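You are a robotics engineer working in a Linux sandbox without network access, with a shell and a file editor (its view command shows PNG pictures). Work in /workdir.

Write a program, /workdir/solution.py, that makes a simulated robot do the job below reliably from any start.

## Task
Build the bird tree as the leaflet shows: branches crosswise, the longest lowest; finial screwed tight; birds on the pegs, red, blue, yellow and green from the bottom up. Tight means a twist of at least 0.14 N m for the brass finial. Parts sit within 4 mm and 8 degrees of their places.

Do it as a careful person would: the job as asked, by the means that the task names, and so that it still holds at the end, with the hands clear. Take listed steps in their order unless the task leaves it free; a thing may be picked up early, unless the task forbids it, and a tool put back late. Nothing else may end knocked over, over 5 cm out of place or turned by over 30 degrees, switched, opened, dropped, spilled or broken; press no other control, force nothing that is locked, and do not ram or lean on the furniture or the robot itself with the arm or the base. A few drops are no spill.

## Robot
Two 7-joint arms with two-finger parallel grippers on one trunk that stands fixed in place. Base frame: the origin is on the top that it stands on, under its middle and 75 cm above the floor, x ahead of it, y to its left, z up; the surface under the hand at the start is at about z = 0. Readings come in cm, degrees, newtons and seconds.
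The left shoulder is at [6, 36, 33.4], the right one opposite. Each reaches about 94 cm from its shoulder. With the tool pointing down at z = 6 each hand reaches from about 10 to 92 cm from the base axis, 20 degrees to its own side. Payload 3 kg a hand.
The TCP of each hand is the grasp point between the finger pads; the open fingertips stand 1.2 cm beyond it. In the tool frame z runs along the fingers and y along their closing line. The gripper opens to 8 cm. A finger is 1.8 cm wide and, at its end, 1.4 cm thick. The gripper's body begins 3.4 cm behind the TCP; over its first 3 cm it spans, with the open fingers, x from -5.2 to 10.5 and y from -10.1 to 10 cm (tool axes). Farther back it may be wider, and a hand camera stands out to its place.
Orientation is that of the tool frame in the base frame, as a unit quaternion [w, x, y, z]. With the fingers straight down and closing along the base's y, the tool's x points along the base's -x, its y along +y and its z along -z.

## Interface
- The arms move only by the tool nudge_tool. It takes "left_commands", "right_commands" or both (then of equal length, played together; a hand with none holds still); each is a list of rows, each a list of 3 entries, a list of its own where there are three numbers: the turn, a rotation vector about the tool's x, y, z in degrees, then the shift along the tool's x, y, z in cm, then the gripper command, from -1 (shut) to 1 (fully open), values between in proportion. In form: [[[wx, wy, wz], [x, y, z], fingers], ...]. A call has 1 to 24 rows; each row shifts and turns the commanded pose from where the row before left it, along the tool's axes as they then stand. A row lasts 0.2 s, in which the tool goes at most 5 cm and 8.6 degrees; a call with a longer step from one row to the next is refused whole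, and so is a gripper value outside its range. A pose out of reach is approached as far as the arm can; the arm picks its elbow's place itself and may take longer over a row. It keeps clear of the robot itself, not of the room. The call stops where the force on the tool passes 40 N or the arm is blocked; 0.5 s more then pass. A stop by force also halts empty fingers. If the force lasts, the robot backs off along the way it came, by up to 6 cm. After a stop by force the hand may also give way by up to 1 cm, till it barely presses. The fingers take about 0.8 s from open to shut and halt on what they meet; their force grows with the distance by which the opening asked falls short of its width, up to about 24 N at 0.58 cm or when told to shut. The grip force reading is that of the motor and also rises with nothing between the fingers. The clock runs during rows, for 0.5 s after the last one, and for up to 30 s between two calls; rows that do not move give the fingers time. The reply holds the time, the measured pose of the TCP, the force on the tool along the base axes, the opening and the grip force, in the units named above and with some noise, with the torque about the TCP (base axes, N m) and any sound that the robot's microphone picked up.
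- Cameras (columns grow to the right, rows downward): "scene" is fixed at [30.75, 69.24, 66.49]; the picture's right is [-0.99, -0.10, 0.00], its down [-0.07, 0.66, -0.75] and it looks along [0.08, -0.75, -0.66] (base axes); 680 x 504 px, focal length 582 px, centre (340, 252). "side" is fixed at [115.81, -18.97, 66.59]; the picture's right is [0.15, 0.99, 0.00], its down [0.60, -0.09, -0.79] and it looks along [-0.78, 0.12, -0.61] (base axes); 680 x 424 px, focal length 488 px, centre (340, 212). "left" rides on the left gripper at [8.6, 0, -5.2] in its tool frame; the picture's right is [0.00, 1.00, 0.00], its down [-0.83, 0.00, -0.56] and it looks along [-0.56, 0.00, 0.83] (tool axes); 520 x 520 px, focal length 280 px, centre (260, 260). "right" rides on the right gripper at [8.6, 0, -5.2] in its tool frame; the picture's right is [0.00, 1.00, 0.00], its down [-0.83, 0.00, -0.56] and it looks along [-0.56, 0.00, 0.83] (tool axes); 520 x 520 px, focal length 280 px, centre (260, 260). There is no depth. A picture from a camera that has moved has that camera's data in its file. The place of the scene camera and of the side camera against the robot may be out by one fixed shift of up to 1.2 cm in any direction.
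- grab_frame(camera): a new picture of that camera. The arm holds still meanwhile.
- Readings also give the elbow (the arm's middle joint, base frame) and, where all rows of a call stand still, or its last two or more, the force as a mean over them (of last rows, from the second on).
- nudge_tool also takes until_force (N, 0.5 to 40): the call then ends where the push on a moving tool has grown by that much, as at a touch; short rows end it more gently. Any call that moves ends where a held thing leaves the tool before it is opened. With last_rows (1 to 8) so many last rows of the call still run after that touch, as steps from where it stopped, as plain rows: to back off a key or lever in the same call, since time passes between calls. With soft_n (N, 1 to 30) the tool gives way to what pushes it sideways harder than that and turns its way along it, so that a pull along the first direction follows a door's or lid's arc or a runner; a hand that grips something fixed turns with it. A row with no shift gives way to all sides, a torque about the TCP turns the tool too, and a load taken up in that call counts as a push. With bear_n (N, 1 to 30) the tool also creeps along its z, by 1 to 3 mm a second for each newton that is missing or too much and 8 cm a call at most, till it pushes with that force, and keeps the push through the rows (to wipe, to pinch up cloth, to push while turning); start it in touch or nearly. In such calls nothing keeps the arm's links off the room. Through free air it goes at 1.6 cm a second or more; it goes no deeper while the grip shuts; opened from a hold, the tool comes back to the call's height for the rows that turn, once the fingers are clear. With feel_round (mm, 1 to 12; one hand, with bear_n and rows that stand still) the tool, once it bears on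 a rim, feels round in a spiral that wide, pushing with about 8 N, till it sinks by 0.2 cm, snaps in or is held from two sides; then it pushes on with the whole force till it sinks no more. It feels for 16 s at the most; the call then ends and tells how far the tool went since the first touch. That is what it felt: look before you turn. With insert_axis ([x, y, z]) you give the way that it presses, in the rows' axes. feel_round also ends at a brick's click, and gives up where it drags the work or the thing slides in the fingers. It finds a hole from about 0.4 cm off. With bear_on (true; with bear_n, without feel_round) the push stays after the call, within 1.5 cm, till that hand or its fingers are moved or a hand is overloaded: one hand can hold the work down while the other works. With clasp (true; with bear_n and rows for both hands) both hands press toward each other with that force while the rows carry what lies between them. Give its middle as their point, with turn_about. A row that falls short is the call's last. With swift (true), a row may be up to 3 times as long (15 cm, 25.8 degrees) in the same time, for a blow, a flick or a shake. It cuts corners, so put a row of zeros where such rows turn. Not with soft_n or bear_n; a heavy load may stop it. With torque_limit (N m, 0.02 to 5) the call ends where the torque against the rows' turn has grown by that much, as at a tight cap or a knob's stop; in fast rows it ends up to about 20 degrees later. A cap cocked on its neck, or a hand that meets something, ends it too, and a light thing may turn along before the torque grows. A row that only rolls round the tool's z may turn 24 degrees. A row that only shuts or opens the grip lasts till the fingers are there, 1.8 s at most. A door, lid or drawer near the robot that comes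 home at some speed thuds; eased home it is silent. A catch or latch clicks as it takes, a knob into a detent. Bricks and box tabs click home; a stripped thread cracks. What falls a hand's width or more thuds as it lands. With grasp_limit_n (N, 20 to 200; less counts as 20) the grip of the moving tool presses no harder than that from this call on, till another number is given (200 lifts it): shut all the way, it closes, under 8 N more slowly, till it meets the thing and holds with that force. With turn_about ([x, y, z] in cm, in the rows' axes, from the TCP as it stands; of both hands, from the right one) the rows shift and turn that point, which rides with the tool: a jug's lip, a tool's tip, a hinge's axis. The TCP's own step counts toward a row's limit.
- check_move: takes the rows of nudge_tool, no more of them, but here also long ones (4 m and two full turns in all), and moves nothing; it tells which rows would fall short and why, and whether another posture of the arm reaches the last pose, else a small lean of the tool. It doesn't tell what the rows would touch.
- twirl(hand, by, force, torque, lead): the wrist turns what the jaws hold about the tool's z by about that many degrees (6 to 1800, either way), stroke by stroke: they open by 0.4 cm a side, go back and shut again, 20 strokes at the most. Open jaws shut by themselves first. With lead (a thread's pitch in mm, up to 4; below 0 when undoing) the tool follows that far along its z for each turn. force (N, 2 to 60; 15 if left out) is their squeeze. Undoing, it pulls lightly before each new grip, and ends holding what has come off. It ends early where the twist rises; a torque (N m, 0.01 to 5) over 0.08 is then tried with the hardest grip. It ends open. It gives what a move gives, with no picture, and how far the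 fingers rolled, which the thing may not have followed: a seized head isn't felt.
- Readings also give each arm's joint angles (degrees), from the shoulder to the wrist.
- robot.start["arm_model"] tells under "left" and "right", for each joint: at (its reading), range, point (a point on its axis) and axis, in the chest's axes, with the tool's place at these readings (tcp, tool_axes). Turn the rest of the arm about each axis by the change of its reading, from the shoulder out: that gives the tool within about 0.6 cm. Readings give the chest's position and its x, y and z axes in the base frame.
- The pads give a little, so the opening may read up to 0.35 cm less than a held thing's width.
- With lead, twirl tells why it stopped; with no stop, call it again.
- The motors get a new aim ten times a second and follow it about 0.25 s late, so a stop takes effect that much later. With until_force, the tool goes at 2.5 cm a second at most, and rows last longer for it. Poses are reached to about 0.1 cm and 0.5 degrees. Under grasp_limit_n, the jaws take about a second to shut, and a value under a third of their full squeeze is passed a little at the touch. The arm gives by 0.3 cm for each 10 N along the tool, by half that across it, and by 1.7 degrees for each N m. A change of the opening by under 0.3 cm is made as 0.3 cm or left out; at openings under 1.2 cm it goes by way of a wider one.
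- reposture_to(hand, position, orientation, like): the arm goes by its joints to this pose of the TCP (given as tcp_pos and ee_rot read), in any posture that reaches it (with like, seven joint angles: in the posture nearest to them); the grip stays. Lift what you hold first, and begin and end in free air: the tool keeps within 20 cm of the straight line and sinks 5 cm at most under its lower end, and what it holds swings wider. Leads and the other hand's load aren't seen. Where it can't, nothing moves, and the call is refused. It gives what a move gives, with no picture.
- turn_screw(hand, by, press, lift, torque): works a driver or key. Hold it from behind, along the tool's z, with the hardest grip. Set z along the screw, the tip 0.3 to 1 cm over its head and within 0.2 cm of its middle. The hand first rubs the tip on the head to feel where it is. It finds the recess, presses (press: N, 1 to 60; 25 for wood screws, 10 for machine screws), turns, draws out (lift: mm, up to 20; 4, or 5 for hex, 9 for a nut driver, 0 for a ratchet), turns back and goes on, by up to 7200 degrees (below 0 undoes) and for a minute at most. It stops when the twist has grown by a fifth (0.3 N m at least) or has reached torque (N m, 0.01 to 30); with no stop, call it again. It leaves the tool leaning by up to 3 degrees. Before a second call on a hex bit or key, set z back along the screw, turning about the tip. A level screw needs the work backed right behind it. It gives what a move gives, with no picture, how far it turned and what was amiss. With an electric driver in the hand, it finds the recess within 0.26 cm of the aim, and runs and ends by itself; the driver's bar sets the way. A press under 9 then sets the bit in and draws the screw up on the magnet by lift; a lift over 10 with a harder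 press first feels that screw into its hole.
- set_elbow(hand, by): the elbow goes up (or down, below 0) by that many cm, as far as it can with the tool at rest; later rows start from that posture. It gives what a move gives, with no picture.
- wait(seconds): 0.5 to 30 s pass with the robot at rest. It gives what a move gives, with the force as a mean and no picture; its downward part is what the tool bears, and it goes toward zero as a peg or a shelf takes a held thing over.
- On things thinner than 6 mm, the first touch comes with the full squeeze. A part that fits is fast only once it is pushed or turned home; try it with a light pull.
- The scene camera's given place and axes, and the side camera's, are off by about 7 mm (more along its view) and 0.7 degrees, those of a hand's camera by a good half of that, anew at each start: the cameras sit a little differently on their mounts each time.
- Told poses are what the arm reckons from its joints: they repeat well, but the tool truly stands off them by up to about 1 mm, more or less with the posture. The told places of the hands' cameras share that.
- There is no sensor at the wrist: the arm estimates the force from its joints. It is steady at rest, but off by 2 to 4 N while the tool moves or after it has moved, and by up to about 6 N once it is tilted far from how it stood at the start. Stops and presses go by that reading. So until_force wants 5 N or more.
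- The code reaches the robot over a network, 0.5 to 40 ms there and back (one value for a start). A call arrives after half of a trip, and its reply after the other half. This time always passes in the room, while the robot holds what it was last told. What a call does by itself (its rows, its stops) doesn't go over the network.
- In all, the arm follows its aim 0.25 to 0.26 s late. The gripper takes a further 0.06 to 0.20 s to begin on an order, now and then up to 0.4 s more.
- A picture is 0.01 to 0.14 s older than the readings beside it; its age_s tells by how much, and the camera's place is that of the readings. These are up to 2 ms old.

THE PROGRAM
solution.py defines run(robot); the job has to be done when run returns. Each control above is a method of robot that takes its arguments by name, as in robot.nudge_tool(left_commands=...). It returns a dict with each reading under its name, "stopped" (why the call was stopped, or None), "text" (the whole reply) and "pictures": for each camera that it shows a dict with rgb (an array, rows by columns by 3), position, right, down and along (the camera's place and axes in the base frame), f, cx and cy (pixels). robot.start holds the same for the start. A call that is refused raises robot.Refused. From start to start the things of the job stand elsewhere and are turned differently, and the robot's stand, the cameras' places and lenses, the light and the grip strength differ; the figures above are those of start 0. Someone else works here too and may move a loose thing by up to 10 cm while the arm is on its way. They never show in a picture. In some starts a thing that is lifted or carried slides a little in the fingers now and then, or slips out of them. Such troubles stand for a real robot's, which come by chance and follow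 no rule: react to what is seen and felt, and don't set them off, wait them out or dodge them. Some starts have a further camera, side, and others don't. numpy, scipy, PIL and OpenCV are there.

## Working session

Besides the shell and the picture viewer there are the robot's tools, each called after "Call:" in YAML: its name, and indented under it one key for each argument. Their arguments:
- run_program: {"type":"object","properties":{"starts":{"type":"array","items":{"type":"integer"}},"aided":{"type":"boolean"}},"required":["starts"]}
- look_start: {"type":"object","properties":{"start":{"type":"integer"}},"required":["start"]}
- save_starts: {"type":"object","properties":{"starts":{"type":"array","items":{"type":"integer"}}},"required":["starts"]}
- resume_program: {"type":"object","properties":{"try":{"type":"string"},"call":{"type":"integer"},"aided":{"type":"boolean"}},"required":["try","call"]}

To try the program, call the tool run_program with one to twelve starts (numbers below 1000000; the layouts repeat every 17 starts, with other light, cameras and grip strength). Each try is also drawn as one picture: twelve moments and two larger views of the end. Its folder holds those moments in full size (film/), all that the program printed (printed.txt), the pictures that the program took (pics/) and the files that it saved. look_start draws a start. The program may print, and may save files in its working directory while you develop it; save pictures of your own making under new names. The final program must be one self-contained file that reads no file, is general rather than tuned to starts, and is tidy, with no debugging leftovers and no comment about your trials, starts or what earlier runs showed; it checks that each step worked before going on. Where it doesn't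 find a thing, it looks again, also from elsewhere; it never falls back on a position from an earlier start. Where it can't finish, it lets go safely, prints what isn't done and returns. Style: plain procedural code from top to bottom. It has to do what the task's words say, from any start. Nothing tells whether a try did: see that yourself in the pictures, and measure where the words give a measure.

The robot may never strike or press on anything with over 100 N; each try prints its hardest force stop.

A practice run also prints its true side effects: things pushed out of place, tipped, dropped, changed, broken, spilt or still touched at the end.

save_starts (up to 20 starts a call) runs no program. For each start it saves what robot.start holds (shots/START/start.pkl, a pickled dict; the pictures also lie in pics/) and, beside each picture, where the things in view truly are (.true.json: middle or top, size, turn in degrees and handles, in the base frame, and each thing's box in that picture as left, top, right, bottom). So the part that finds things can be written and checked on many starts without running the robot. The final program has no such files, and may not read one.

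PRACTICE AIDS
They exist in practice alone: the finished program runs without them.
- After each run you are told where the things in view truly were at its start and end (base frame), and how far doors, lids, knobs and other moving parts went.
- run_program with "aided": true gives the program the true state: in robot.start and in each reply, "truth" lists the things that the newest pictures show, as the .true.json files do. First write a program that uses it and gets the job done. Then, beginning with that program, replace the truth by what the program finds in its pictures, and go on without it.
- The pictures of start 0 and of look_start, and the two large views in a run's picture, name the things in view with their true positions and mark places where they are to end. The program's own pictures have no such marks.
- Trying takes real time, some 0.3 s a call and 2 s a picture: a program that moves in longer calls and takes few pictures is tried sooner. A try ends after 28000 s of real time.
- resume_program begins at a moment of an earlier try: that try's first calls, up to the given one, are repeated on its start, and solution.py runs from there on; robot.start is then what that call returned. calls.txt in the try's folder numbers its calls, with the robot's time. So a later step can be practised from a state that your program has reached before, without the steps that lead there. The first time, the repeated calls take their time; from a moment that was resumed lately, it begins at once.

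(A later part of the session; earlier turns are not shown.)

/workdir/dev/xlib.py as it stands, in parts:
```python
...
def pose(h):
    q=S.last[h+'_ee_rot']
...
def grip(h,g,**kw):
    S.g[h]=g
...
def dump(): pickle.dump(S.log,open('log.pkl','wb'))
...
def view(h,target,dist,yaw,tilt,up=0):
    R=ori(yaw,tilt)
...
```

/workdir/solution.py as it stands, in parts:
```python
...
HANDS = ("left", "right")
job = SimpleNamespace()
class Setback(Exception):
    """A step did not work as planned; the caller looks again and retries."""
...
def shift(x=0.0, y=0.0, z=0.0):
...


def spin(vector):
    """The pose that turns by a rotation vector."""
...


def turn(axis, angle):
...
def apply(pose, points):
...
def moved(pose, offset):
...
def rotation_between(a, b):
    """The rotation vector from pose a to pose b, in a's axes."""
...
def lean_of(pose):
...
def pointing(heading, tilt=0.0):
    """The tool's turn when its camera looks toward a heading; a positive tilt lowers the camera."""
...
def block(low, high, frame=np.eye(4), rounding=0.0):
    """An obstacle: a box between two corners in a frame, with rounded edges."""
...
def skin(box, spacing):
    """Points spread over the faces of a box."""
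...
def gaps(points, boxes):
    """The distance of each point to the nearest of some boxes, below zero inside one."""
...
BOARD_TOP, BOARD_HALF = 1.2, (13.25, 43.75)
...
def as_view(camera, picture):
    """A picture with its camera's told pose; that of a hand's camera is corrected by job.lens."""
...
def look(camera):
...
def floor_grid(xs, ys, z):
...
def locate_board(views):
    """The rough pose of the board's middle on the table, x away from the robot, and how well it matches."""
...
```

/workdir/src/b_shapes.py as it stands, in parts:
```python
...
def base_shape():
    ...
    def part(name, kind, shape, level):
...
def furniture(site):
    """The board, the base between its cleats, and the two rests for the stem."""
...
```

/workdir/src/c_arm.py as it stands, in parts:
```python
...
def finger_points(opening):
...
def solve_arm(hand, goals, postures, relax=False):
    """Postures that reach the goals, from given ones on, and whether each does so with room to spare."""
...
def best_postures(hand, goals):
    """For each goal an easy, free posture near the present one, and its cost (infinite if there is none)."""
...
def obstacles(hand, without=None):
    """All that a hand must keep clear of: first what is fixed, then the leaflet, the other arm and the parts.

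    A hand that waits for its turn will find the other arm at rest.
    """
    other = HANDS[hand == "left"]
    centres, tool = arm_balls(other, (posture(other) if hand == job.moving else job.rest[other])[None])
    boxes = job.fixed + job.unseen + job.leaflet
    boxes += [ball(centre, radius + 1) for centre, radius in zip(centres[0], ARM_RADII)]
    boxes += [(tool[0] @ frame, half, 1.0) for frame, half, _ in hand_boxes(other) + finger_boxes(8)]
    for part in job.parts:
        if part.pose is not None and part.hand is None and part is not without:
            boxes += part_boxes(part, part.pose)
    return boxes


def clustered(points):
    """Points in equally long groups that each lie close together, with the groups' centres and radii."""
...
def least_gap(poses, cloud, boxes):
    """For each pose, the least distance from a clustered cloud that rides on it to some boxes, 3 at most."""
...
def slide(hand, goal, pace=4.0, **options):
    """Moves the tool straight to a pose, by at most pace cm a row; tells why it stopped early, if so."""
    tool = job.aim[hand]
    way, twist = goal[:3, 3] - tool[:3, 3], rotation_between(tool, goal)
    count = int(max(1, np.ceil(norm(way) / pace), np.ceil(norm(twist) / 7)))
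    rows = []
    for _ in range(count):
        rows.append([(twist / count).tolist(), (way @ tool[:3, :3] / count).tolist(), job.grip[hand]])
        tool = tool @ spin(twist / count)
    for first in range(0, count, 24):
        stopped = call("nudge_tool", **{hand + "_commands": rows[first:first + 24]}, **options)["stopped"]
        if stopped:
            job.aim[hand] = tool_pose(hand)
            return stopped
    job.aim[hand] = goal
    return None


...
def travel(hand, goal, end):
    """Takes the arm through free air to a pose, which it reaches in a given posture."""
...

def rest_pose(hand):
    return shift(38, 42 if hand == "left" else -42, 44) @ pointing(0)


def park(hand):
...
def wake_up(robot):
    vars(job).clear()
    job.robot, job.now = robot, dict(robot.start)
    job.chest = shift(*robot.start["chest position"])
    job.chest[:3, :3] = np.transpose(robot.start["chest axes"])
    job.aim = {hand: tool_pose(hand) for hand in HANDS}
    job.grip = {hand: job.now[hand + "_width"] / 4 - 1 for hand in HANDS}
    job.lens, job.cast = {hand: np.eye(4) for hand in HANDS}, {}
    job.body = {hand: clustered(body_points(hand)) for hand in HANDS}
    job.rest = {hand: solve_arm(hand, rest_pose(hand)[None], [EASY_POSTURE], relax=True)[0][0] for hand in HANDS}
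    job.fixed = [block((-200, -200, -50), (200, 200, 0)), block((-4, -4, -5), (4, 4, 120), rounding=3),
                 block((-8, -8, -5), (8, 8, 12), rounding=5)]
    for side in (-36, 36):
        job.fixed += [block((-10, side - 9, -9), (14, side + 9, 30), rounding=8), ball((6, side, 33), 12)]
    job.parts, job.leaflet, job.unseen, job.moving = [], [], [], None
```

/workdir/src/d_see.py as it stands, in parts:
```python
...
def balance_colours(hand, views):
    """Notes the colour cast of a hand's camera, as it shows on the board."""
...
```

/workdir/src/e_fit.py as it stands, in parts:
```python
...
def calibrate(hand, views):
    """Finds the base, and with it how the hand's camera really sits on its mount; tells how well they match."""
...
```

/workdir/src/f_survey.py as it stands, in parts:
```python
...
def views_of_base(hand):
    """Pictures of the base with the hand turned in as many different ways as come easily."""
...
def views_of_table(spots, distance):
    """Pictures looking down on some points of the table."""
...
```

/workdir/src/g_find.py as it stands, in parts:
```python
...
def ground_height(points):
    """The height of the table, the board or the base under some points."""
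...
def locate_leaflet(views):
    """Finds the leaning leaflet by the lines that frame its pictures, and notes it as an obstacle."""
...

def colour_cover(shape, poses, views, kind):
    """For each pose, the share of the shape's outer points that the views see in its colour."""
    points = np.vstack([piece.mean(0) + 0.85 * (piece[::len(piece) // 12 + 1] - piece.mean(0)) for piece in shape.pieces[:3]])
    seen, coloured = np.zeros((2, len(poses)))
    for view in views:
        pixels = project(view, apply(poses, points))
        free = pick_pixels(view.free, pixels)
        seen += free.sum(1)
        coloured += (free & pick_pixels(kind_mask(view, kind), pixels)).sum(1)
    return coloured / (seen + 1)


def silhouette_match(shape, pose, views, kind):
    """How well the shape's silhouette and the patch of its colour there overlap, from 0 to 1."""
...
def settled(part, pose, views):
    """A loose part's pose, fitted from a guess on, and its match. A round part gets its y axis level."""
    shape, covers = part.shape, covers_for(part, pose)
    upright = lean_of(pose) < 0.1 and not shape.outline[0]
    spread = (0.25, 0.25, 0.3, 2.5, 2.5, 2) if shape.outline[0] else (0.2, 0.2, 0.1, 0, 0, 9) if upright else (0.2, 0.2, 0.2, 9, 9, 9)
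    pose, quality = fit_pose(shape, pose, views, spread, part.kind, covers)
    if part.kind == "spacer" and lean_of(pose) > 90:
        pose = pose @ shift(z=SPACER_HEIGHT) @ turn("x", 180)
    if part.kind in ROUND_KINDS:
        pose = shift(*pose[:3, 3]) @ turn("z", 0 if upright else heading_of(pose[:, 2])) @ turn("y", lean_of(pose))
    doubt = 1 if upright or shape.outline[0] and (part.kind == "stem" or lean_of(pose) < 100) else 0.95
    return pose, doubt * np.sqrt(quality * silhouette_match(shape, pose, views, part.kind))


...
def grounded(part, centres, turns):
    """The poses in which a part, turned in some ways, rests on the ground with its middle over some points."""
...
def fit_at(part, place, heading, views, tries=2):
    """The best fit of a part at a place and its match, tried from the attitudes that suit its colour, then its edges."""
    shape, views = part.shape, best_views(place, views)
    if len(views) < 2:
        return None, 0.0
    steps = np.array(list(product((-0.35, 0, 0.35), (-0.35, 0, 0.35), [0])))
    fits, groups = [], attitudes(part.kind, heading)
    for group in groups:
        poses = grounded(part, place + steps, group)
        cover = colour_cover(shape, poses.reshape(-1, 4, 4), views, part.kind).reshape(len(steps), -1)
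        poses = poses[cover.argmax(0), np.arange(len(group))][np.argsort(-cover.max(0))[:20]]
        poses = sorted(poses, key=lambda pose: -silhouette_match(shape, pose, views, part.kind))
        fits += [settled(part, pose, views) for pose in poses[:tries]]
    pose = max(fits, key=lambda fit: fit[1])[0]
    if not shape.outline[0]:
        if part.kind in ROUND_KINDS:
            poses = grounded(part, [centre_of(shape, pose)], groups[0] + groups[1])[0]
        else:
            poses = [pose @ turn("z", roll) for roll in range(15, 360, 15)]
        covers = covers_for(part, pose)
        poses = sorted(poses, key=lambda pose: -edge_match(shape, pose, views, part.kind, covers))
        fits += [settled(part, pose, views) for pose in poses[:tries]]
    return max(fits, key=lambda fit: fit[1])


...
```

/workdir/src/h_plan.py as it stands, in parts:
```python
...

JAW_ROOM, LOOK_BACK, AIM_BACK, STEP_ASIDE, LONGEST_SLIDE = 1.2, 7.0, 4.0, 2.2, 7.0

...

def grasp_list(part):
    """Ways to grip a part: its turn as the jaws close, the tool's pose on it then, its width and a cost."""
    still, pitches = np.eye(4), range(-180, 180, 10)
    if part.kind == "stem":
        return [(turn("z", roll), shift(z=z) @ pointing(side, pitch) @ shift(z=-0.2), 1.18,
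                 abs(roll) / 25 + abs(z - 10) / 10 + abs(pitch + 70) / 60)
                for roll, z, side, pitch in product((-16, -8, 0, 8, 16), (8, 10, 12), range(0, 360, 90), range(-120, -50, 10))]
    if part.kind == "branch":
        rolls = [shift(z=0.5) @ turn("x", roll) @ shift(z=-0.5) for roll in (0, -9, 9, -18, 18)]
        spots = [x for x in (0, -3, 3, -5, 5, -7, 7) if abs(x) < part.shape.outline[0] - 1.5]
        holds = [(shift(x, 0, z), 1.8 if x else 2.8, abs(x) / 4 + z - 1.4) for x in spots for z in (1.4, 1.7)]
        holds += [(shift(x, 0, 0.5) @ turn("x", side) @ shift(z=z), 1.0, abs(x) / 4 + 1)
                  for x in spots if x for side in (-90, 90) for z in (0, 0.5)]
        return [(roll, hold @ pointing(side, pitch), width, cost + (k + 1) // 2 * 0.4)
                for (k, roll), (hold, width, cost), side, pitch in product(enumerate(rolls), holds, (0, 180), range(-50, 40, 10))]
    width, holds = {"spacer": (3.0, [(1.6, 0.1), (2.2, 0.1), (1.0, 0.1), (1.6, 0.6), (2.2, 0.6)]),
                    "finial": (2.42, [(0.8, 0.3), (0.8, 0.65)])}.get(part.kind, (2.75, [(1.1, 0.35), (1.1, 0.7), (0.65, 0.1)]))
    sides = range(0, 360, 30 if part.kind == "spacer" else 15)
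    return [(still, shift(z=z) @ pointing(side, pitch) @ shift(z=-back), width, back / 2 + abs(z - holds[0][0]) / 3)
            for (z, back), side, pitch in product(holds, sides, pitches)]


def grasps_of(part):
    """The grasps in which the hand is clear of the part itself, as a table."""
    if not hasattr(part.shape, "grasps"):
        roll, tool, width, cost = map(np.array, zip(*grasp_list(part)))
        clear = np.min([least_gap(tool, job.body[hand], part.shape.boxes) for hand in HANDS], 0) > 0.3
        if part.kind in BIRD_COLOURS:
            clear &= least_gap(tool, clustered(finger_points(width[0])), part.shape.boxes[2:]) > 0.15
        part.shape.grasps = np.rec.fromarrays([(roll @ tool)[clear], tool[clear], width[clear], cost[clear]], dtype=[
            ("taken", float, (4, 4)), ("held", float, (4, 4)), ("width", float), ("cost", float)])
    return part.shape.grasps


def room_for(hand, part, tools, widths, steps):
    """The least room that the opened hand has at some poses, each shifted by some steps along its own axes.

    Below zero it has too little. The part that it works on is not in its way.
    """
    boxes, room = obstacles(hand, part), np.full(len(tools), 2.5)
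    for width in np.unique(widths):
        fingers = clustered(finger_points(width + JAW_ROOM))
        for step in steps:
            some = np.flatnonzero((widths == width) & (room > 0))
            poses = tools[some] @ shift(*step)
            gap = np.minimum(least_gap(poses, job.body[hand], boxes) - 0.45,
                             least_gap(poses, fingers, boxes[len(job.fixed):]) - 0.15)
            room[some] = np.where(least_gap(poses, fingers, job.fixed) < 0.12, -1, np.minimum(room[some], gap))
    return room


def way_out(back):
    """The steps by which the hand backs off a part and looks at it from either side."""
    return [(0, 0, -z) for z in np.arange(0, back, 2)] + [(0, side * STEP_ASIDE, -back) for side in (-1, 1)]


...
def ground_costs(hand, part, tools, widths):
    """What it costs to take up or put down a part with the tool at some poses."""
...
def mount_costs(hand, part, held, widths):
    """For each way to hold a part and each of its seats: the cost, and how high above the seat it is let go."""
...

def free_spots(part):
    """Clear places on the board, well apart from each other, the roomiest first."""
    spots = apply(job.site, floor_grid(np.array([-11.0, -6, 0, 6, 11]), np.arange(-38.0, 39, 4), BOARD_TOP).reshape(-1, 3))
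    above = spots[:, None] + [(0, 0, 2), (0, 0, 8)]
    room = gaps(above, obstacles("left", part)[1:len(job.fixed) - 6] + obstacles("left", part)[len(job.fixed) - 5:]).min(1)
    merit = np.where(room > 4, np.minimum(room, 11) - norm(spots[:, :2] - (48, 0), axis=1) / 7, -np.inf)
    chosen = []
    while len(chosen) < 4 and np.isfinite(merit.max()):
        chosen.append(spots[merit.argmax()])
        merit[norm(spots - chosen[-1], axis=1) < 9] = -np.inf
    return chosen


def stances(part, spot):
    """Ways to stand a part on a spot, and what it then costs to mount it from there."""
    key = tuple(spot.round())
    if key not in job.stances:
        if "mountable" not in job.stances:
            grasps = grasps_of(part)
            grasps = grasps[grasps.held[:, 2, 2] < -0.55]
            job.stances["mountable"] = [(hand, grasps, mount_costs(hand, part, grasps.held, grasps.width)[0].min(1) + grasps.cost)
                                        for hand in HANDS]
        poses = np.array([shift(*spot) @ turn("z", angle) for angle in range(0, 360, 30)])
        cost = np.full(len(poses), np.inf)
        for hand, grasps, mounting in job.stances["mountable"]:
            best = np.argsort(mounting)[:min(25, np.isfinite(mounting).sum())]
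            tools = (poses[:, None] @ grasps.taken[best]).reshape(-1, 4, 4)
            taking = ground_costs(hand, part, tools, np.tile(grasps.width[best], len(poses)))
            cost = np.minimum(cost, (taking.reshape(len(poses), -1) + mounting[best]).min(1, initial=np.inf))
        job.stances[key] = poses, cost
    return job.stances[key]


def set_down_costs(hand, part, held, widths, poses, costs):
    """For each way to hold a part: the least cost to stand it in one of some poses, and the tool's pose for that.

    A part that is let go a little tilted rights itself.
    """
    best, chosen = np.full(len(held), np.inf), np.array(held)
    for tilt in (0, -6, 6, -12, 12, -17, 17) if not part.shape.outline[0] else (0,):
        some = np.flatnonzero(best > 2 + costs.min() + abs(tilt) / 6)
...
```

```bash
cd /workdir; python - <<'EOF'
def sub(f,a,b,n=1):
    s=open(f).read();assert a in s,(f,a);open(f,'w').write(s.replace(a,b) if n==0 else s.replace(a,b,n))
f='src/g_find.py'
sub(f,'''def colour_cover(shape, poses, views, kind):
    """For each pose, the share of the shape's outer points that the views see in its colour."""
    points = np.vstack([piece.mean(0) + 0.85 * (piece[::len(piece) // 12 + 1] - piece.mean(0)) for piece in shape.pieces[:3]])''','''def colour_cover(pieces, poses, views, kind):
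    """For each pose, the share of some pieces' outer points that the views see in a kind's colour."""
    points = np.vstack([piece.mean(0) + 0.8 * (piece[::len(piece) // 12 + 1] - piece.mean(0)) for piece in pieces])''')
sub(f,'cover = colour_cover(shape, poses.reshape','cover = colour_cover(shape.pieces[:3], poses.reshape')
sub(f,'''    doubt = 1 if upright or shape.outline[0] and (part.kind == "stem" or lean_of(pose) < 100) else 0.95
    return pose, doubt * np.sqrt(quality * silhouette_match(shape, pose, views, part.kind))
''','''    quality = np.sqrt(quality * silhouette_match(shape, pose, views, part.kind))
    if part.kind == "stem":
        quality *= 0.85 + 0.25 * colour_cover(shape.pieces[1:], pose[None], views, "finial")[0]
    elif not upright and lean_of(pose) > (100 if part.kind == "branch" else 0):
        quality *= 0.95
    corners = apply(pose, shape.corners)
    sunk = (ground_height(corners) - corners[:, 2]).max()
    return moved(pose, (0, 0, sunk if abs(sunk) < 0.3 else 0)), quality
''')
f='src/h_plan.py'
s=open(f).read()
a=s.index('def grasp_list(');b=s.index('def room_for(')
s=s[:a]+'''def grasp_list(part):
    """Ways to grip a part: its turn as the jaws close, the tool's pose on it then, its width and a cost.

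    Grasps that cost SHALLOW or more are only good for moving it to a better spot.
    """
    if part.kind == "stem":
        return [(turn("z", roll), shift(z=z) @ pointing(side, pitch) @ shift(z=-back), 1.18,
                 abs(roll) / 25 + abs(z - 10) / 10 + abs(pitch + 70) / 60 + back)
                for roll, z, side, pitch, back in product((-14, -7, 0, 7, 14), (7, 10, 13), range(0, 360, 90),
                                                          range(-120, -50, 10), (0.2, 0.5, 0.8))]
    if part.kind == "branch":
        rolls = [shift(z=0.5) @ turn("x", roll) @ shift(z=-0.5) for roll in (0, -9, 9, -18, 18)]
        spots = [x for x in (0, -3, 3, -5, 5, -7, 7) if abs(x) < part.shape.outline[0] - 1.5]
        holds = [(shift(x, 0, z), 1.8 if x else 2.8, abs(x) / 4 + z - 1.4) for x in spots for z in (1.4, 1.7)]
        holds += [(shift(x, 0, 0.5) @ turn("x", side) @ shift(z=z), 1.0, abs(x) / 4 + z + 1)
                  for x in spots if x for side in (-90, 90) for z in (0, 0.6, 1.2)]
        return [(roll, hold @ pointing(side, pitch), width, cost + (k + 1) // 2 * 0.4)
                for (k, roll), (hold, width, cost), side, pitch in product(enumerate(rolls), holds, (0, 180), range(-50, 40, 10))]
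    if part.kind == "spacer":
        holds, step = [(1.6, 0.1), (2.2, 0.1), (1.0, 0.1), (1.6, 0.6), (2.2, 0.6), (1.6, 1.1)], 30
    elif part.kind == "finial":
        holds, step = [(0.8, 0.3), (0.8, 0.65), (0.8, 1.05), (0.8, 1.35), (1.5, 1.05)], 15
    else:
        holds, step = [(1.1, 0.35), (1.1, 0.7), (0.65, 0.1), (0.65, 0.6), (1.1, 1.15), (0.65, 1.15)], 7.5
    width = {"spacer": 3.0, "finial": 2.42}.get(part.kind, 2.75)
    found = [(np.eye(4), shift(z=z) @ pointing(side, pitch) @ shift(z=-back), width,
              back / 2 + abs(z - holds[0][0]) / 3 + SHALLOW * (back > 1))
             for (z, back), side, pitch in product(holds, np.arange(0, 360, step), np.arange(-180, 180, 7.5))]
    if part.kind != "finial":
        length = part.shape.corners[:, 2].max()
        found += [(np.eye(4), shift(z=length / 2) @ turn("z", side) @ turn("x", 90) @ pointing(flip, pitch) @ shift(z=-back), length,
                   SHALLOW + 0.5) for side, flip, pitch, back in product(range(0, 360, 15), (0, 180), (-30, 0, 20), (0.1, 0.6))]
    if part.kind in BIRD_COLOURS:
        found += [(np.eye(4), shift(0.3, 0, 2.84) @ pointing(side + flip, pitch) @ shift(z=-0.75), 1.74, SHALLOW + abs(pitch) / 60)
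                  for side, flip, pitch in product(range(-45, 46, 15), (0, 180), range(-30, 31, 15))]
    return found


def grasps_of(part):
    """The grasps in which the hand is clear of the part itself, as a table."""
    if not hasattr(part.shape, "grasps"):
        roll, tool, width, cost = map(np.array, zip(*grasp_list(part)))
        clear = np.min([least_gap(tool, job.body[hand], part.shape.boxes) for hand in HANDS], 0) > 0.3
        for opening in np.unique(width) if part.kind in BIRD_COLOURS else ():
            some = np.flatnonzero(clear & (width == opening))
            clear[some] = least_gap(tool[some], clustered(finger_points(opening)), part.shape.boxes[2:]) > 0.1
        part.shape.grasps = np.rec.fromarrays([(roll @ tool)[clear], tool[clear], width[clear], cost[clear]], dtype=[
            ("taken", float, (4, 4)), ("held", float, (4, 4)), ("width", float), ("cost", float)])
    return part.shape.grasps


'''+s[b:]
s=s.replace('JAW_ROOM, LOOK_BACK, AIM_BACK, STEP_ASIDE, LONGEST_SLIDE = 1.2, 7.0, 4.0, 2.2, 7.0','JAW_ROOM, LOOK_BACK, AIM_BACK, STEP_ASIDE, LONGEST_SLIDE, SHALLOW = 1.0, 7.0, 4.0, 2.2, 7.0, 5.0')
a=s.index('def room_for(');b=s.index('def way_out(')
s=s[:a]+'''def room_for(hand, part, tools, widths, steps):
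    """The least room that the opened hand has at some poses, each shifted by some steps along its own axes.

    Below zero it has too little. The part that it works on is not in its way, and once
    that is in the hand a little less room will do.
    """
    boxes, room, slack = obstacles(hand, part), np.full(len(tools), 2.0), 0.15 * (part.hand is not None)
    ground, things = boxes[:len(job.ground)], boxes[len(job.ground):]
    for width in np.unique(widths):
        fingers = clustered(finger_points(width + JAW_ROOM))
        for step, (cloud, near, margin, gain) in product(steps, [(fingers, ground, 0.12, 20), (job.body[hand], ground, 0.3, 2),
                                                                 (job.body[hand], things, 0.5, 1), (fingers, things, 0.2, 2)]):
            some = np.flatnonzero((widths == width) & (room > 0))
            room[some] = np.minimum(room[some], gain * (least_gap(tools[some] @ shift(*step), cloud, near) - margin + slack))
    return room


'''+s[b:]
a=s.index('def free_spots(')
s=s[:a]+'''def free_spots(part):
    """Clear places on the board, well apart from each other, the roomiest first."""
    spots = apply(job.site, floor_grid(np.array([-9.0, -4, 0, 4, 10.5]), np.arange(-38.0, 39, 4), BOARD_TOP).reshape(-1, 3))
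    room = gaps(spots[:, None] + [(0, 0, 2), (0, 0, 8)], obstacles("left", part)[2:]).min(1)
    merit = np.where(room > 4, np.minimum(room, 11) - norm(spots[:, :2] - (48, 0), axis=1) / 7, -np.inf)
    chosen = []
    while len(chosen) < 3 and np.isfinite(merit.max()):
        chosen.append(spots[merit.argmax()])
        merit[norm(spots - chosen[-1], axis=1) < 9] = -np.inf
    return chosen


def stances(part, spot):
    """Ways to stand a part upright on a spot, and what it then costs to mount it from there."""
    key = tuple(spot.round())
    if "mounting" not in job.worked_out:
        grasps = grasps_of(part)
        grasps = grasps[(grasps.held[:, 2, 2] < -0.6) & (grasps.cost < SHALLOW)]
        grasps = grasps[room_for("left", part, shift(*spot) @ grasps.taken, grasps.width, [(0, 0, 0)]) > 0]
        job.worked_out["mounting"] = [(hand, grasps, mount_costs(hand, part, grasps.held, grasps.width)[0].min(1) + grasps.cost)
                                      for hand in HANDS]
    if key not in job.worked_out:
        poses = np.array([shift(*spot) @ turn("z", angle) for angle in range(0, 360, 30)])
        cost = np.full(len(poses), np.inf)
        for hand, grasps, mounting in job.worked_out["mounting"]:
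            best = np.argsort(mounting)[:min(25, np.isfinite(mounting).sum())]
            tools = (poses[:, None] @ grasps.taken[best]).reshape(-1, 4, 4)
            taking = ground_costs(hand, part, tools, np.tile(grasps.width[best], len(poses)))
            cost = np.minimum(cost, (taking.reshape(len(poses), len(best)) + mounting[best]).min(1, initial=np.inf))
        job.worked_out[key] = poses, cost
    return job.worked_out[key]


def standing_costs(hand, part, held, widths, spot):
    """For each way to hold a part: the least cost to stand it on a spot, and the tool's pose for that.

    A part that is let go a little tilted rights itself.
    """
    poses, costs = stances(part, spot)
    best, chosen = np.full(len(held), np.inf), np.array(held)
    for tilt in (0, -6, 6, -12, 12, -18, 18):
        some = np.flatnonzero(best > 2 + costs.min() + abs(tilt) / 6)
        if len(some) and (tilt == 0 or not part.shape.outline[0]):
            tools = poses[:, None] @ np.array([spin(tilt * tool[:3, 1]) @ tool for tool in held[some]])
            tools[..., 2, 3] += spot[2] + 0.05 - apply(tools[0] @ inv(held[some]), part.shape.corners)[..., 2].min(1)
            cost = ground_costs(hand, part, tools.reshape(-1, 4, 4), np.tile(widths[some], len(poses)))
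            cost = cost.reshape(len(poses), -1) + costs[:, None] + abs(tilt) / 6
            better = cost.min(0) < best[some]
            best[some[better]] = cost.min(0)[better]
            chosen[some[better]] = tools[cost.argmin(0), np.arange(len(some))][better]
    return best, chosen


def laying_costs(hand, part, held, widths, spot):
    """For each way to hold a part: the least cost to put it on a spot the way it lay, and the tool's pose for that."""
    lying = part.pose.copy()
    lying[:3, 3] = 0
    poses = grounded(part, [spot], [turn("z", angle) @ lying for angle in range(0, 360, 30)])[0]
    poses[:, 2, 3] += 0.15 - 0.7 * (part.kind == "stem")
    tools = poses[:, None] @ held
    cost = ground_costs(hand, part, tools.reshape(-1, 4, 4), np.tile(widths, len(poses))).reshape(len(poses), -1)
    if part.shape.outline[0]:
        body = clustered(np.vstack([skin(box, 1) for box in part.shape.boxes]))
        cost[least_gap(poses, body, obstacles(hand, part)[2:]) < 2] = np.inf
    return cost.min(0), tools[cost.argmin(0), np.arange(len(held))]


def stopovers(part):
    """The ways to put a part down for a new grasp, the better ones first."""
    spots = free_spots(part)
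    return [(standing_costs, spot) for spot in spots if part.kind != "stem"] + [(laying_costs, spot) for spot in spots]


def choose_grasp(part, hands, like=None):
    """The hand and grasp with which a loose part gets onto its seat, or else onto a spot from which it does.

    With like, only grasps that are turned much like that pose count.
    """
    options = []
    for hand in hands:
        grasps = grasps_of(part)
        if like is not None:
            grasps = grasps[norm(rotation_between(like, part.pose @ grasps.taken), axis=1) < 20]
        cost = ground_costs(hand, part, part.pose @ grasps.taken, grasps.width) + grasps.cost
        options.append((hand, grasps[np.isfinite(cost)], cost[np.isfinite(cost)]))
    for costs_there, spot in [(None, None)] + stopovers(part):
        best = (np.inf, None, None)
        for hand, grasps, cost in options:
            if costs_there is None:
                some = np.flatnonzero(grasps.cost < SHALLOW)
            else:
                some = np.argsort(cost + 5 * (costs_there is standing_costs) * np.maximum(grasps.held[:, 2, 2], -0.75))[:40]
            if len(some):
                grasps = grasps[some]
                cost = cost[some] + (costs_there(hand, part, grasps.held, grasps.width, spot)[0] if costs_there
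                                     else mount_costs(hand, part, grasps.held, grasps.width)[0].min(1))
                best = min(best, (cost.min(), hand, grasps[cost.argmin()]), key=lambda option: option[0])
        if np.isfinite(best[0]):
            job.debug_plan = (best[0], costs_there, spot)
            return best[1:]
    return None, None

'''
open(f,'w').write(s)
f='src/c_arm.py'
sub(f,'''    job.fixed = [block((-200, -200, -50), (200, 200, 0)), block((-4, -4, -5), (4, 4, 120), rounding=3),
                 block((-8, -8, -5), (8, 8, 12), rounding=5)]''','''    job.ground = [block((-200, -200, -50), (200, 200, 0))]
    job.fixed = [block((-4, -4, -5), (4, 4, 120), rounding=3), block((-8, -8, -5), (8, 8, 12), rounding=5)]''')
sub(f,'boxes = job.fixed + job.unseen + job.leaflet','boxes = job.ground + job.fixed + job.unseen + job.leaflet')
sub(f,'first what is fixed, then the leaflet, the other arm and the parts.','first the ground, then the robot, the leaflet and the parts.')
sub(f,'''        tool = tool @ spin(twist / count)
    for first in range(0, count, 24):''','''        tool = tool @ spin(twist / count)
    rows.append([[0, 0, 0], [0, 0, 0], job.grip[hand]])
    for first in range(0, count, 24):''')
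sub(f,'''def rest_pose(hand):''','''def go_to(hand, goal, onward):
    """Takes the arm to a pose in a posture from which the tool can slide on to another."""
    park(HANDS[hand == "left"])
    end, cost = best_postures(hand, onward[None])
    end, good = solve_arm(hand, goal[None], end)
    if not (good[0] and np.isfinite(cost[0])):
        raise Setback("out of the %s arm's reach" % hand)
    travel(hand, goal, end[0])


def rest_pose(hand):''')
EOF
cat >> src/f_survey.py <<'EOF'
def table_spots(xs, ys):
    return list(apply(job.site, floor_grid(np.array(xs), np.array(ys), 0).reshape(-1, 3)))


def get_bearings():
    """Finds the board, the base and the leaflet and calibrates the hands' cameras; gives pictures of the whole table."""
    pictures = job.robot.start["pictures"]
    job.site, match = locate_board([as_view(camera, picture) for camera, picture in pictures.items()])
    job.unseen = [block((-25, -50, -5), (25, 50, 5), job.site),
                  block((-10, -37, 0), (0, 23, 31), job.site @ shift(-14.5) @ turn("y", -30))] if match > 0.5 else []
    for hand in HANDS:
        park(hand)
    overview = [look(hand) for hand in HANDS]
    if match <= 0.5:
        job.site, match = locate_board(overview + [look(camera) for camera in pictures if camera not in HANDS])
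    views = []
    for hand in HANDS:
        close = views_of_base(hand)
        if calibrate(hand, close) < 0.5:
            raise Setback("the base was not found")
        balance_colours(hand, close)
        views += close
    table = views_of_table(table_spots((-9, 11), (-36, -18, 0, 18, 36)), 28)
    for hand in HANDS:
        calibrate(hand, [view for view in views + table + overview if view.camera == hand])
    locate_leaflet(table + overview)
    job.ground += furniture(job.site)
    job.base = SimpleNamespace(kind=None, shape=base_shape(), pose=job.site)
    return table + views

EOF
cat > dev/x1.py <<'EOF'
import pickle,time
def slim(v): return {k:(x.astype(np.float16) if k=='rgb' else x) for k,x in vars(v).items() if k!='kinds'}
def run(robot):
    wake_up(robot)
    t0=time.time()
    V=get_bearings()
    pickle.dump(dict(site=job.site,lens=job.lens,cast=job.cast,leaflet=job.leaflet,views=[slim(v) for v in V]),open('data2.pkl','wb'))
    print('real',time.time()-t0,'sim',job.now['time'],len(V))
EOF
cat src/*.py dev/x1.py > solution.py; python -c "import solution"; df -h /workdir | tail -1
```

```text
/dev/vda        252G  2.3G   79G   3% /
```

Call:
run_program:
  starts: [2,3,5,6,8,9,14,15,16]

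```text
start 2: the program ran to its end; ended at 71 s after 60 calls; force stops 0; side effects: none; picture: runs/012_start2/film.png
truly, at the start (base frame, cm): square tree stem middle [41.7, -44.0, 2.5], turned -87.0 degrees; wooden spacer middle [59.5, -1.9, 2.8], turned -103.0 degrees; perching bird middle [34.2, 4.4, 1.1], turned 93.0 degrees; perching bird middle [51.6, 9.3, 3.1], turned 115.0 degrees; perching bird middle [70.6, 15.2, 1.1], turned -107.0 degrees; wooden spacer middle [64.6, 6.0, 2.8], turned -10.0 degrees; long branch middle [52.3, -41.5, 2.2], turned 90.0 degrees; perching bird middle [48.6, 2.2, 3.1], turned -8.0 degrees; longest branch middle [47.0, -47.0, 2.2], turned 90.0 degrees; wooden spacer middle [39.8, 21.9, 2.8], turned -14.0 degrees; perching bird middle [69.4, -3.7, 1.9], turned -17.0 degrees; perching bird middle [50.1, 19.2, 3.1], turned 134.0 degrees; perching bird middle [37.6, 8.1, 1.9], turned -165.0 degrees; wooden spacer middle [44.1, 11.7, 2.8], turned 26.0 degrees; shortest branch middle [67.8, -40.4, 1.9], turned -169.0 degrees; perching bird middle [61.9, -11.6, 3.1], turned -107.0 degrees
truly, at the end (base frame, cm): square tree stem middle [41.7, -44.0, 2.5], turned -87.0 degrees; wooden spacer middle [59.5, -1.9, 2.8], turned -103.0 degrees; perching bird middle [34.2, 4.4, 1.1], turned 93.0 degrees; perching bird middle [51.6, 9.3, 3.1], turned 115.0 degrees; perching bird middle [70.6, 15.2, 1.1], turned -107.0 degrees; wooden spacer middle [64.6, 6.0, 2.8], turned -10.0 degrees; long branch middle [52.3, -41.5, 2.2], turned 90.0 degrees; perching bird middle [48.6, 2.2, 3.1], turned -8.0 degrees; longest branch middle [47.0, -47.0, 2.2], turned 90.0 degrees; wooden spacer middle [39.8, 21.9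, 2.8], turned -14.0 degrees; perching bird middle [69.4, -3.7, 1.9], turned -17.0 degrees; perching bird middle [50.1, 19.2, 3.1], turned 134.0 degrees; perching bird middle [37.6, 8.1, 1.9], turned -165.0 degrees; wooden spacer middle [44.1, 11.7, 2.8], turned 26.0 degrees; shortest branch middle [67.8, -40.4, 1.9], turned -169.0 degrees; perching bird middle [61.9, -11.6, 3.1], turned -107.0 degrees
real 68.9647147655487 sim 71.1 26

start 3: the program ran to its end; ended at 75 s after 59 calls; force stops 0; side effects: none; picture: runs/012_start3/film.png
truly, at the start (base frame, cm): square tree stem middle [41.7, -44.0, 2.5], turned -102.0 degrees; wooden spacer middle [58.6, -2.9, 2.8], turned -91.0 degrees; perching bird middle [70.0, 4.1, 1.9], turned -9.0 degrees; perching bird middle [51.6, 9.3, 3.1], turned 115.0 degrees; perching bird middle [43.9, 24.7, 3.1], turned -55.0 degrees; wooden spacer middle [65.5, -13.0, 2.8], turned -151.0 degrees; long branch middle [52.3, -41.5, 2.2], turned 90.0 degrees; perching bird middle [69.2, -5.6, 1.9], turned -74.0 degrees; longest branch middle [47.0, -47.0, 2.2], turned 90.0 degrees; wooden spacer middle [55.2, 23.7, 2.8], turned -8.0 degrees; perching bird middle [59.3, 4.9, 3.1], turned -147.0 degrees; perching bird middle [57.3, 17.3, 3.1], turned 31.0 degrees; perching bird middle [35.0, 6.0, 1.1], turned 126.0 degrees; wooden spacer middle [37.1, 18.2, 2.1], turned -146.0 degrees; shortest branch middle [65.6, -20.2, 2.2], turned -25.0 degrees; perching bird middle [68.7, 9.2, 1.9], turned 101.0 degrees
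truly, at the end (base frame, cm): square tree stem middle [41.7, -44.0, 2.5], turned -102.0 degrees; wooden spacer middle [58.6, -2.9, 2.8], turned -91.0 degrees; perching bird middle [70.0, 4.1, 1.9], turned -9.0 degrees; perching bird middle [51.6, 9.3, 3.1], turned 115.0 degrees; perching bird middle [43.9, 24.7, 3.1], turned -55.0 degrees; wooden spacer middle [65.5, -13.0, 2.8], turned -151.0 degrees; long branch middle [52.3, -41.5, 2.2], turned 90.0 degrees; perching bird middle [69.2, -5.6, 1.9], turned -74.0 degrees; longest branch middle [47.0, -47.0, 2.2], turned 90.0 degrees; wooden spacer middle [55.2, 23.7, 2.8], turned -8.0 degrees; perching bird middle [59.3, 4.9, 3.1], turned -147.0 degrees; perching bird middle [57.3, 17.3, 3.1], turned 31.0 degrees; perching bird middle [35.0, 6.0, 1.1], turned 126.0 degrees; wooden spacer middle [37.1, 18.2, 2.1], turned -146.0 degrees; shortest branch middle [65.6, -20.2, 2.2], turned -25.0 degrees; perching bird middle [68.7, 9.2, 1.9], turned 101.0 degrees
real 68.48582410812378 sim 74.7 26

start 5: the program ran to its end; ended at 69 s after 59 calls; force stops 0; side effects: none; picture: runs/012_start5/film.png
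truly, at the start (base frame, cm): square tree stem middle [41.7, -44.0, 2.5], turned -85.0 degrees; wooden spacer middle [67.5, -10.3, 1.6], turned 63.0 degrees; perching bird middle [43.0, 0.0, 3.1], turned -120.0 degrees; perching bird middle [37.1, 9.3, 1.9], turned -167.0 degrees; perching bird middle [49.1, 15.2, 3.1], turned -79.0 degrees; wooden spacer middle [65.2, 5.4, 2.8], turned 87.0 degrees; long branch middle [52.3, -41.5, 2.2], turned 90.0 degrees; perching bird middle [69.4, -0.7, 1.9], turned 116.0 degrees; longest branch middle [47.0, -47.0, 2.2], turned 90.0 degrees; wooden spacer middle [37.6, 18.1, 1.6], turned 111.0 degrees; perching bird middle [63.1, -1.9, 3.1], turned 158.0 degrees; perching bird middle [48.6, 25.9, 3.1], turned -47.0 degrees; perching bird middle [51.0, 9.8, 3.1], turned -84.0 degrees; wooden spacer middle [68.9, 12.4, 1.4], turned 94.0 degrees; shortest branch middle [69.0, -43.0, 1.0], turned 75.0 degrees; perching bird middle [57.2, 2.7, 3.1], turned 73.0 degrees
truly, at the end (base frame, cm): square tree stem middle [41.7, -44.0, 2.5], turned -85.0 degrees; wooden spacer middle [67.5, -10.3, 1.6], turned 63.0 degrees; perching bird middle [43.0, 0.0, 3.1], turned -120.0 degrees; perching bird middle [37.1, 9.3, 1.9], turned -167.0 degrees; perching bird middle [49.1, 15.2, 3.1], turned -79.0 degrees; wooden spacer middle [65.2, 5.4, 2.8], turned 87.0 degrees; long branch middle [52.3, -41.5, 2.2], turned 90.0 degrees; perching bird middle [69.4, -0.7, 1.9], turned 116.0 degrees; longest branch middle [47.0, -47.0, 2.2], turned 90.0 degrees; wooden spacer middle [37.6, 18.1, 1.6], turned 111.0 degrees; perching bird middle [63.1, -1.9, 3.1], turned 158.0 degrees; perching bird middle [48.6, 25.9, 3.1], turned -47.0 degrees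; perching bird middle [51.0, 9.8, 3.1], turned -84.0 degrees; wooden spacer middle [68.9, 12.4, 1.4], turned 94.0 degrees; shortest branch middle [69.0, -43.0, 1.0], turned 75.0 degrees; perching bird middle [57.2, 2.7, 3.1], turned 73.0 degrees
real 67.39578461647034 sim 69.1 26

start 6: the program ran to its end; ended at 70 s after 57 calls; force stops 0; side effects: none; picture: runs/012_start6/film.png
truly, at the start (base frame, cm): square tree stem middle [41.7, -44.0, 2.5], turned -79.0 degrees; wooden spacer middle [68.5, -0.6, 1.6], turned 52.0 degrees; perching bird middle [61.3, -3.9, 3.1], turned 3.0 degrees; perching bird middle [51.6, 9.3, 3.1], turned 115.0 degrees; perching bird middle [40.5, 24.7, 3.1], turned -91.0 degrees; wooden spacer middle [58.4, 6.8, 2.8], turned -101.0 degrees; long branch middle [52.3, -41.5, 2.2], turned 90.0 degrees; perching bird middle [51.6, 2.9, 3.1], turned 103.0 degrees; longest branch middle [47.0, -47.0, 2.2], turned 90.0 degrees; wooden spacer middle [44.9, 19.1, 2.8], turned -84.0 degrees; perching bird middle [42.3, 4.7, 3.1], turned 69.0 degrees; perching bird middle [46.1, 12.5, 3.1], turned -161.0 degrees; perching bird middle [36.1, 10.3, 1.9], turned -178.0 degrees; wooden spacer middle [51.1, 22.0, 2.8], turned -3.0 degrees; shortest branch middle [65.2, -40.7, 2.2], turned -80.0 degrees; perching bird middle [69.7, -10.6, 1.6], turned 111.0 degrees
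truly, at the end (base frame, cm): square tree stem middle [41.7, -44.0, 2.5], turned -79.0 degrees; wooden spacer middle [68.5, -0.6, 1.6], turned 52.0 degrees; perching bird middle [61.3, -3.9, 3.1], turned 3.0 degrees; perching bird middle [51.6, 9.3, 3.1], turned 115.0 degrees; perching bird middle [40.5, 24.7, 3.1], turned -91.0 degrees; wooden spacer middle [58.4, 6.8, 2.8], turned -101.0 degrees; long branch middle [52.3, -41.5, 2.2], turned 90.0 degrees; perching bird middle [51.6, 2.9, 3.1], turned 103.0 degrees; longest branch middle [47.0, -47.0, 2.2], turned 90.0 degrees; wooden spacer middle [44.9, 19.1, 2.8], turned -84.0 degrees; perching bird middle [42.3, 4.7, 3.1], turned 69.0 degrees; perching bird middle [46.1, 12.5, 3.1], turned -161.0 degrees; perching bird middle [36.1, 10.3, 1.9], turned -178.0 degrees; wooden spacer middle [51.1, 22.0, 2.8], turned -3.0 degrees; shortest branch middle [65.2, -40.7, 2.2], turned -80.0 degrees; perching bird middle [69.7, -10.6, 1.6], turned 111.0 degrees
real 63.63224244117737 sim 69.6 25

start 8: the program ran to its end; ended at 74 s after 60 calls; force stops 0; side effects: none; picture: runs/012_start8/film.png
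truly, at the start (base frame, cm): square tree stem middle [41.7, -44.0, 2.5], turned -102.0 degrees; wooden spacer middle [65.2, -5.1, 2.8], turned -163.0 degrees; perching bird middle [67.4, -11.1, 1.9], turned 37.0 degrees; perching bird middle [36.5, 9.1, 1.9], turned 129.0 degrees; perching bird middle [52.3, 24.7, 3.1], turned -172.0 degrees; wooden spacer middle [65.8, 0.8, 2.8], turned -80.0 degrees; long branch middle [52.3, -41.5, 2.2], turned 90.0 degrees; perching bird middle [59.7, -1.7, 3.1], turned -102.0 degrees; longest branch middle [47.0, -47.0, 2.2], turned 90.0 degrees; wooden spacer middle [61.9, 15.0, 2.8], turned -156.0 degrees; perching bird middle [43.7, 3.3, 3.1], turned 41.0 degrees; perching bird middle [63.0, 22.2, 3.1], turned 112.0 degrees; perching bird middle [43.6, 9.6, 3.1], turned 79.0 degrees; wooden spacer middle [56.4, 18.7, 2.8], turned 86.0 degrees; shortest branch middle [65.8, -28.1, 2.2], turned 145.0 degrees; perching bird middle [57.1, 9.5, 3.1], turned -69.0 degrees
truly, at the end (base frame, cm): square tree stem middle [41.7, -44.0, 2.5], turned -102.0 degrees; wooden spacer middle [65.2, -5.1, 2.8], turned -163.0 degrees; perching bird middle [67.4, -11.1, 1.9], turned 37.0 degrees; perching bird middle [36.5, 9.1, 1.9], turned 129.0 degrees; perching bird middle [52.3, 24.7, 3.1], turned -172.0 degrees; wooden spacer middle [65.8, 0.8, 2.8], turned -80.0 degrees; long branch middle [52.3, -41.5, 2.2], turned 90.0 degrees; perching bird middle [59.7, -1.7, 3.1], turned -102.0 degrees; longest branch middle [47.0, -47.0, 2.2], turned 90.0 degrees; wooden spacer middle [61.9, 15.0, 2.8], turned -156.0 degrees; perching bird middle [43.7, 3.3, 3.1], turned 41.0 degrees; perching bird middle [63.0, 22.2, 3.1], turned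 112.0 degrees; perching bird middle [43.6, 9.6, 3.1], turned 79.0 degrees; wooden spacer middle [56.4, 18.7, 2.8], turned 86.0 degrees; shortest branch middle [65.8, -28.1, 2.2], turned 145.0 degrees; perching bird middle [57.1, 9.5, 3.1], turned -69.0 degrees
real 67.39012265205383 sim 73.8 26

start 9: the program ran to its end; ended at 72 s after 60 calls; force stops 0; side effects: none; picture: runs/012_start9/film.png
truly, at the start (base frame, cm): square tree stem middle [41.7, -44.0, 2.5], turned -79.0 degrees; wooden spacer middle [69.6, -6.7, 1.4], turned -107.0 degrees; perching bird middle [43.6, -3.3, 3.1], turned 65.0 degrees; perching bird middle [50.2, 25.8, 3.1], turned -173.0 degrees; perching bird middle [42.7, 17.8, 3.1], turned -165.0 degrees; wooden spacer middle [68.4, 8.0, 1.4], turned -88.0 degrees; long branch middle [52.3, -41.5, 2.2], turned 90.0 degrees; perching bird middle [58.5, -0.9, 3.1], turned -171.0 degrees; longest branch middle [47.0, -47.0, 2.2], turned 90.0 degrees; wooden spacer middle [45.3, 25.0, 2.8], turned -21.0 degrees; perching bird middle [43.7, 3.3, 3.1], turned 41.0 degrees; perching bird middle [69.6, 22.3, 1.9], turned -170.0 degrees; perching bird middle [33.8, 9.7, 1.4], turned -86.0 degrees; wooden spacer middle [56.5, 17.0, 2.8], turned -168.0 degrees; shortest branch middle [62.0, -29.5, 2.2], turned -13.0 degrees; perching bird middle [67.8, -14.6, 1.9], turned 169.0 degrees
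truly, at the end (base frame, cm): square tree stem middle [41.7, -44.0, 2.5], turned -79.0 degrees; wooden spacer middle [69.6, -6.7, 1.4], turned -107.0 degrees; perching bird middle [43.6, -3.3, 3.1], turned 65.0 degrees; perching bird middle [50.2, 25.8, 3.1], turned -173.0 degrees; perching bird middle [42.7, 17.8, 3.1], turned -165.0 degrees; wooden spacer middle [68.4, 8.0, 1.4], turned -88.0 degrees; long branch middle [52.3, -41.5, 2.2], turned 90.0 degrees; perching bird middle [58.5, -0.9, 3.1], turned -171.0 degrees; longest branch middle [47.0, -47.0, 2.2], turned 90.0 degrees; wooden spacer middle [45.3, 25.0, 2.8], turned -21.0 degrees; perching bird middle [43.7, 3.3, 3.1], turned 41.0 degrees; perching bird middle [69.6, 22.3, 1.9], turned -170.0 degrees; perching bird middle [33.8, 9.7, 1.4], turned -86.0 degrees; wooden spacer middle [56.5, 17.0, 2.8], turned -168.0 degrees; shortest branch middle [62.0, -29.5, 2.2], turned -13.0 degrees; perching bird middle [67.8, -14.6, 1.9], turned 169.0 degrees
real 67.83534860610962 sim 72.2 26

start 14: the program ran to its end; ended at 72 s after 59 calls; force stops 0; side effects: none; picture: runs/012_start14/film.png
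truly, at the start (base frame, cm): square tree stem middle [41.7, -44.0, 2.5], turned -102.0 degrees; wooden spacer middle [59.4, -3.7, 2.8], turned -9.0 degrees; perching bird middle [45.8, -0.9, 3.1], turned 85.0 degrees; perching bird middle [52.1, 7.3, 3.1], turned -45.0 degrees; perching bird middle [49.5, 21.6, 3.1], turned 121.0 degrees; wooden spacer middle [63.8, 7.3, 2.8], turned 98.0 degrees; long branch middle [52.3, -41.5, 2.2], turned 90.0 degrees; perching bird middle [70.2, -3.2, 1.9], turned -140.0 degrees; longest branch middle [47.0, -47.0, 2.2], turned 90.0 degrees; wooden spacer middle [63.4, 17.5, 2.8], turned -11.0 degrees; perching bird middle [70.8, 2.5, 1.9], turned -75.0 degrees; perching bird middle [56.4, 19.7, 3.1], turned -127.0 degrees; perching bird middle [33.0, 7.0, 1.6], turned -83.0 degrees; wooden spacer middle [62.8, 24.6, 2.8], turned 155.0 degrees; shortest branch middle [65.3, -30.7, 2.2], turned -59.0 degrees; perching bird middle [71.1, -13.7, 1.6], turned 97.0 degrees
truly, at the end (base frame, cm): square tree stem middle [41.7, -44.0, 2.5], turned -102.0 degrees; wooden spacer middle [59.4, -3.7, 2.8], turned -9.0 degrees; perching bird middle [45.8, -0.9, 3.1], turned 85.0 degrees; perching bird middle [52.1, 7.3, 3.1], turned -45.0 degrees; perching bird middle [49.5, 21.6, 3.1], turned 121.0 degrees; wooden spacer middle [63.8, 7.3, 2.8], turned 98.0 degrees; long branch middle [52.3, -41.5, 2.2], turned 90.0 degrees; perching bird middle [70.2, -3.2, 1.9], turned -140.0 degrees; longest branch middle [47.0, -47.0, 2.2], turned 90.0 degrees; wooden spacer middle [63.4, 17.5, 2.8], turned -11.0 degrees; perching bird middle [70.8, 2.5, 1.9], turned -75.0 degrees; perching bird middle [56.4, 19.7, 3.1], turned -127.0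 degrees; perching bird middle [33.0, 7.0, 1.6], turned -83.0 degrees; wooden spacer middle [62.8, 24.6, 2.8], turned 155.0 degrees; shortest branch middle [65.3, -30.7, 2.2], turned -59.0 degrees; perching bird middle [71.1, -13.7, 1.6], turned 97.0 degrees
real 70.20517063140869 sim 72.1 26

start 15: the program ran to its end; ended at 73 s after 59 calls; force stops 0; side effects: none; picture: runs/012_start15/film.png
truly, at the start (base frame, cm): square tree stem middle [41.7, -44.0, 2.5], turned -95.0 degrees; wooden spacer middle [65.6, -1.9, 2.8], turned -38.0 degrees; perching bird middle [67.7, -9.5, 1.9], turned -170.0 degrees; perching bird middle [33.2, 7.5, 1.9], turned -106.0 degrees; perching bird middle [58.9, 11.4, 3.1], turned 39.0 degrees; wooden spacer middle [41.9, 2.7, 2.8], turned -133.0 degrees; long branch middle [52.3, -41.5, 2.2], turned 90.0 degrees; perching bird middle [65.6, 8.0, 3.1], turned 172.0 degrees; longest branch middle [47.0, -47.0, 2.2], turned 90.0 degrees; wooden spacer middle [35.9, 12.6, 1.4], turned 92.0 degrees; perching bird middle [47.3, 3.1, 3.1], turned -177.0 degrees; perching bird middle [49.5, 23.5, 3.1], turned -137.0 degrees; perching bird middle [46.9, 9.8, 3.1], turned 51.0 degrees; wooden spacer middle [65.0, 18.9, 2.8], turned 89.0 degrees; shortest branch middle [68.0, -27.4, 1.5], turned -100.0 degrees; perching bird middle [61.8, -10.7, 3.1], turned 153.0 degrees
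truly, at the end (base frame, cm): square tree stem middle [41.7, -44.0, 2.5], turned -95.0 degrees; wooden spacer middle [65.6, -1.9, 2.8], turned -38.0 degrees; perching bird middle [67.7, -9.5, 1.9], turned -170.0 degrees; perching bird middle [33.2, 7.5, 1.9], turned -106.0 degrees; perching bird middle [58.9, 11.4, 3.1], turned 39.0 degrees; wooden spacer middle [41.9, 2.7, 2.8], turned -133.0 degrees; long branch middle [52.3, -41.5, 2.2], turned 90.0 degrees; perching bird middle [65.6, 8.0, 3.1], turned 172.0 degrees; longest branch middle [47.0, -47.0, 2.2], turned 90.0 degrees; wooden spacer middle [35.9, 12.6, 1.4], turned 92.0 degrees; perching bird middle [47.3, 3.1, 3.1], turned -177.0 degrees; perching bird middle [49.5, 23.5, 3.1], turned -137.0 degrees; perching bird middle [46.9, 9.8, 3.1], turned 51.0 degrees; wooden spacer middle [65.0, 18.9, 2.8], turned 89.0 degrees; shortest branch middle [68.0, -27.4, 1.5], turned -100.0 degrees; perching bird middle [61.8, -10.7, 3.1], turned 153.0 degrees
real 65.26567530632019 sim 72.7 26

start 16: the program ran to its end; ended at 76 s after 58 calls; force stops 0; side effects: none; picture: runs/012_start16/film.png
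truly, at the start (base frame, cm): square tree stem middle [41.7, -44.0, 2.5], turned -82.0 degrees; wooden spacer middle [40.1, -1.7, 2.8], turned -174.0 degrees; perching bird middle [70.4, -13.2, 1.4], turned 63.0 degrees; perching bird middle [33.4, 13.5, 1.9], turned 133.0 degrees; perching bird middle [67.6, 13.5, 1.9], turned 159.0 degrees; wooden spacer middle [62.5, 3.8, 2.8], turned -179.0 degrees; long branch middle [52.3, -41.5, 2.2], turned 90.0 degrees; perching bird middle [58.4, -1.6, 3.1], turned -95.0 degrees; longest branch middle [47.0, -47.0, 2.2], turned 90.0 degrees; wooden spacer middle [59.0, 23.8, 2.8], turned -23.0 degrees; perching bird middle [67.7, 0.2, 1.9], turned 41.0 degrees; perching bird middle [70.1, 24.8, 1.7], turned 91.0 degrees; perching bird middle [35.2, 8.1, 1.9], turned -65.0 degrees; wooden spacer middle [48.9, 20.2, 2.8], turned 85.0 degrees; shortest branch middle [70.2, -44.0, 1.0], turned 74.0 degrees; perching bird middle [56.6, 3.2, 3.1], turned 172.0 degrees
truly, at the end (base frame, cm): square tree stem middle [41.7, -44.0, 2.5], turned -82.0 degrees; wooden spacer middle [40.1, -1.7, 2.8], turned -174.0 degrees; perching bird middle [70.4, -13.2, 1.4], turned 63.0 degrees; perching bird middle [33.4, 13.5, 1.9], turned 133.0 degrees; perching bird middle [67.6, 13.5, 1.9], turned 159.0 degrees; wooden spacer middle [62.5, 3.8, 2.8], turned -179.0 degrees; long branch middle [52.3, -41.5, 2.2], turned 90.0 degrees; perching bird middle [58.4, -1.6, 3.1], turned -95.0 degrees; longest branch middle [47.0, -47.0, 2.2], turned 90.0 degrees; wooden spacer middle [59.0, 23.8, 2.8], turned -23.0 degrees; perching bird middle [67.7, 0.2, 1.9], turned 41.0 degrees; perching bird middle [70.1, 24.8, 1.7], turned 91.0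 degrees; perching bird middle [35.2, 8.1, 1.9], turned -65.0 degrees; wooden spacer middle [48.9, 20.2, 2.8], turned 85.0 degrees; shortest branch middle [70.2, -44.0, 1.0], turned 74.0 degrees; perching bird middle [56.6, 3.2, 3.1], turned 172.0 degrees
real 71.2669951915741 sim 75.5 25
```

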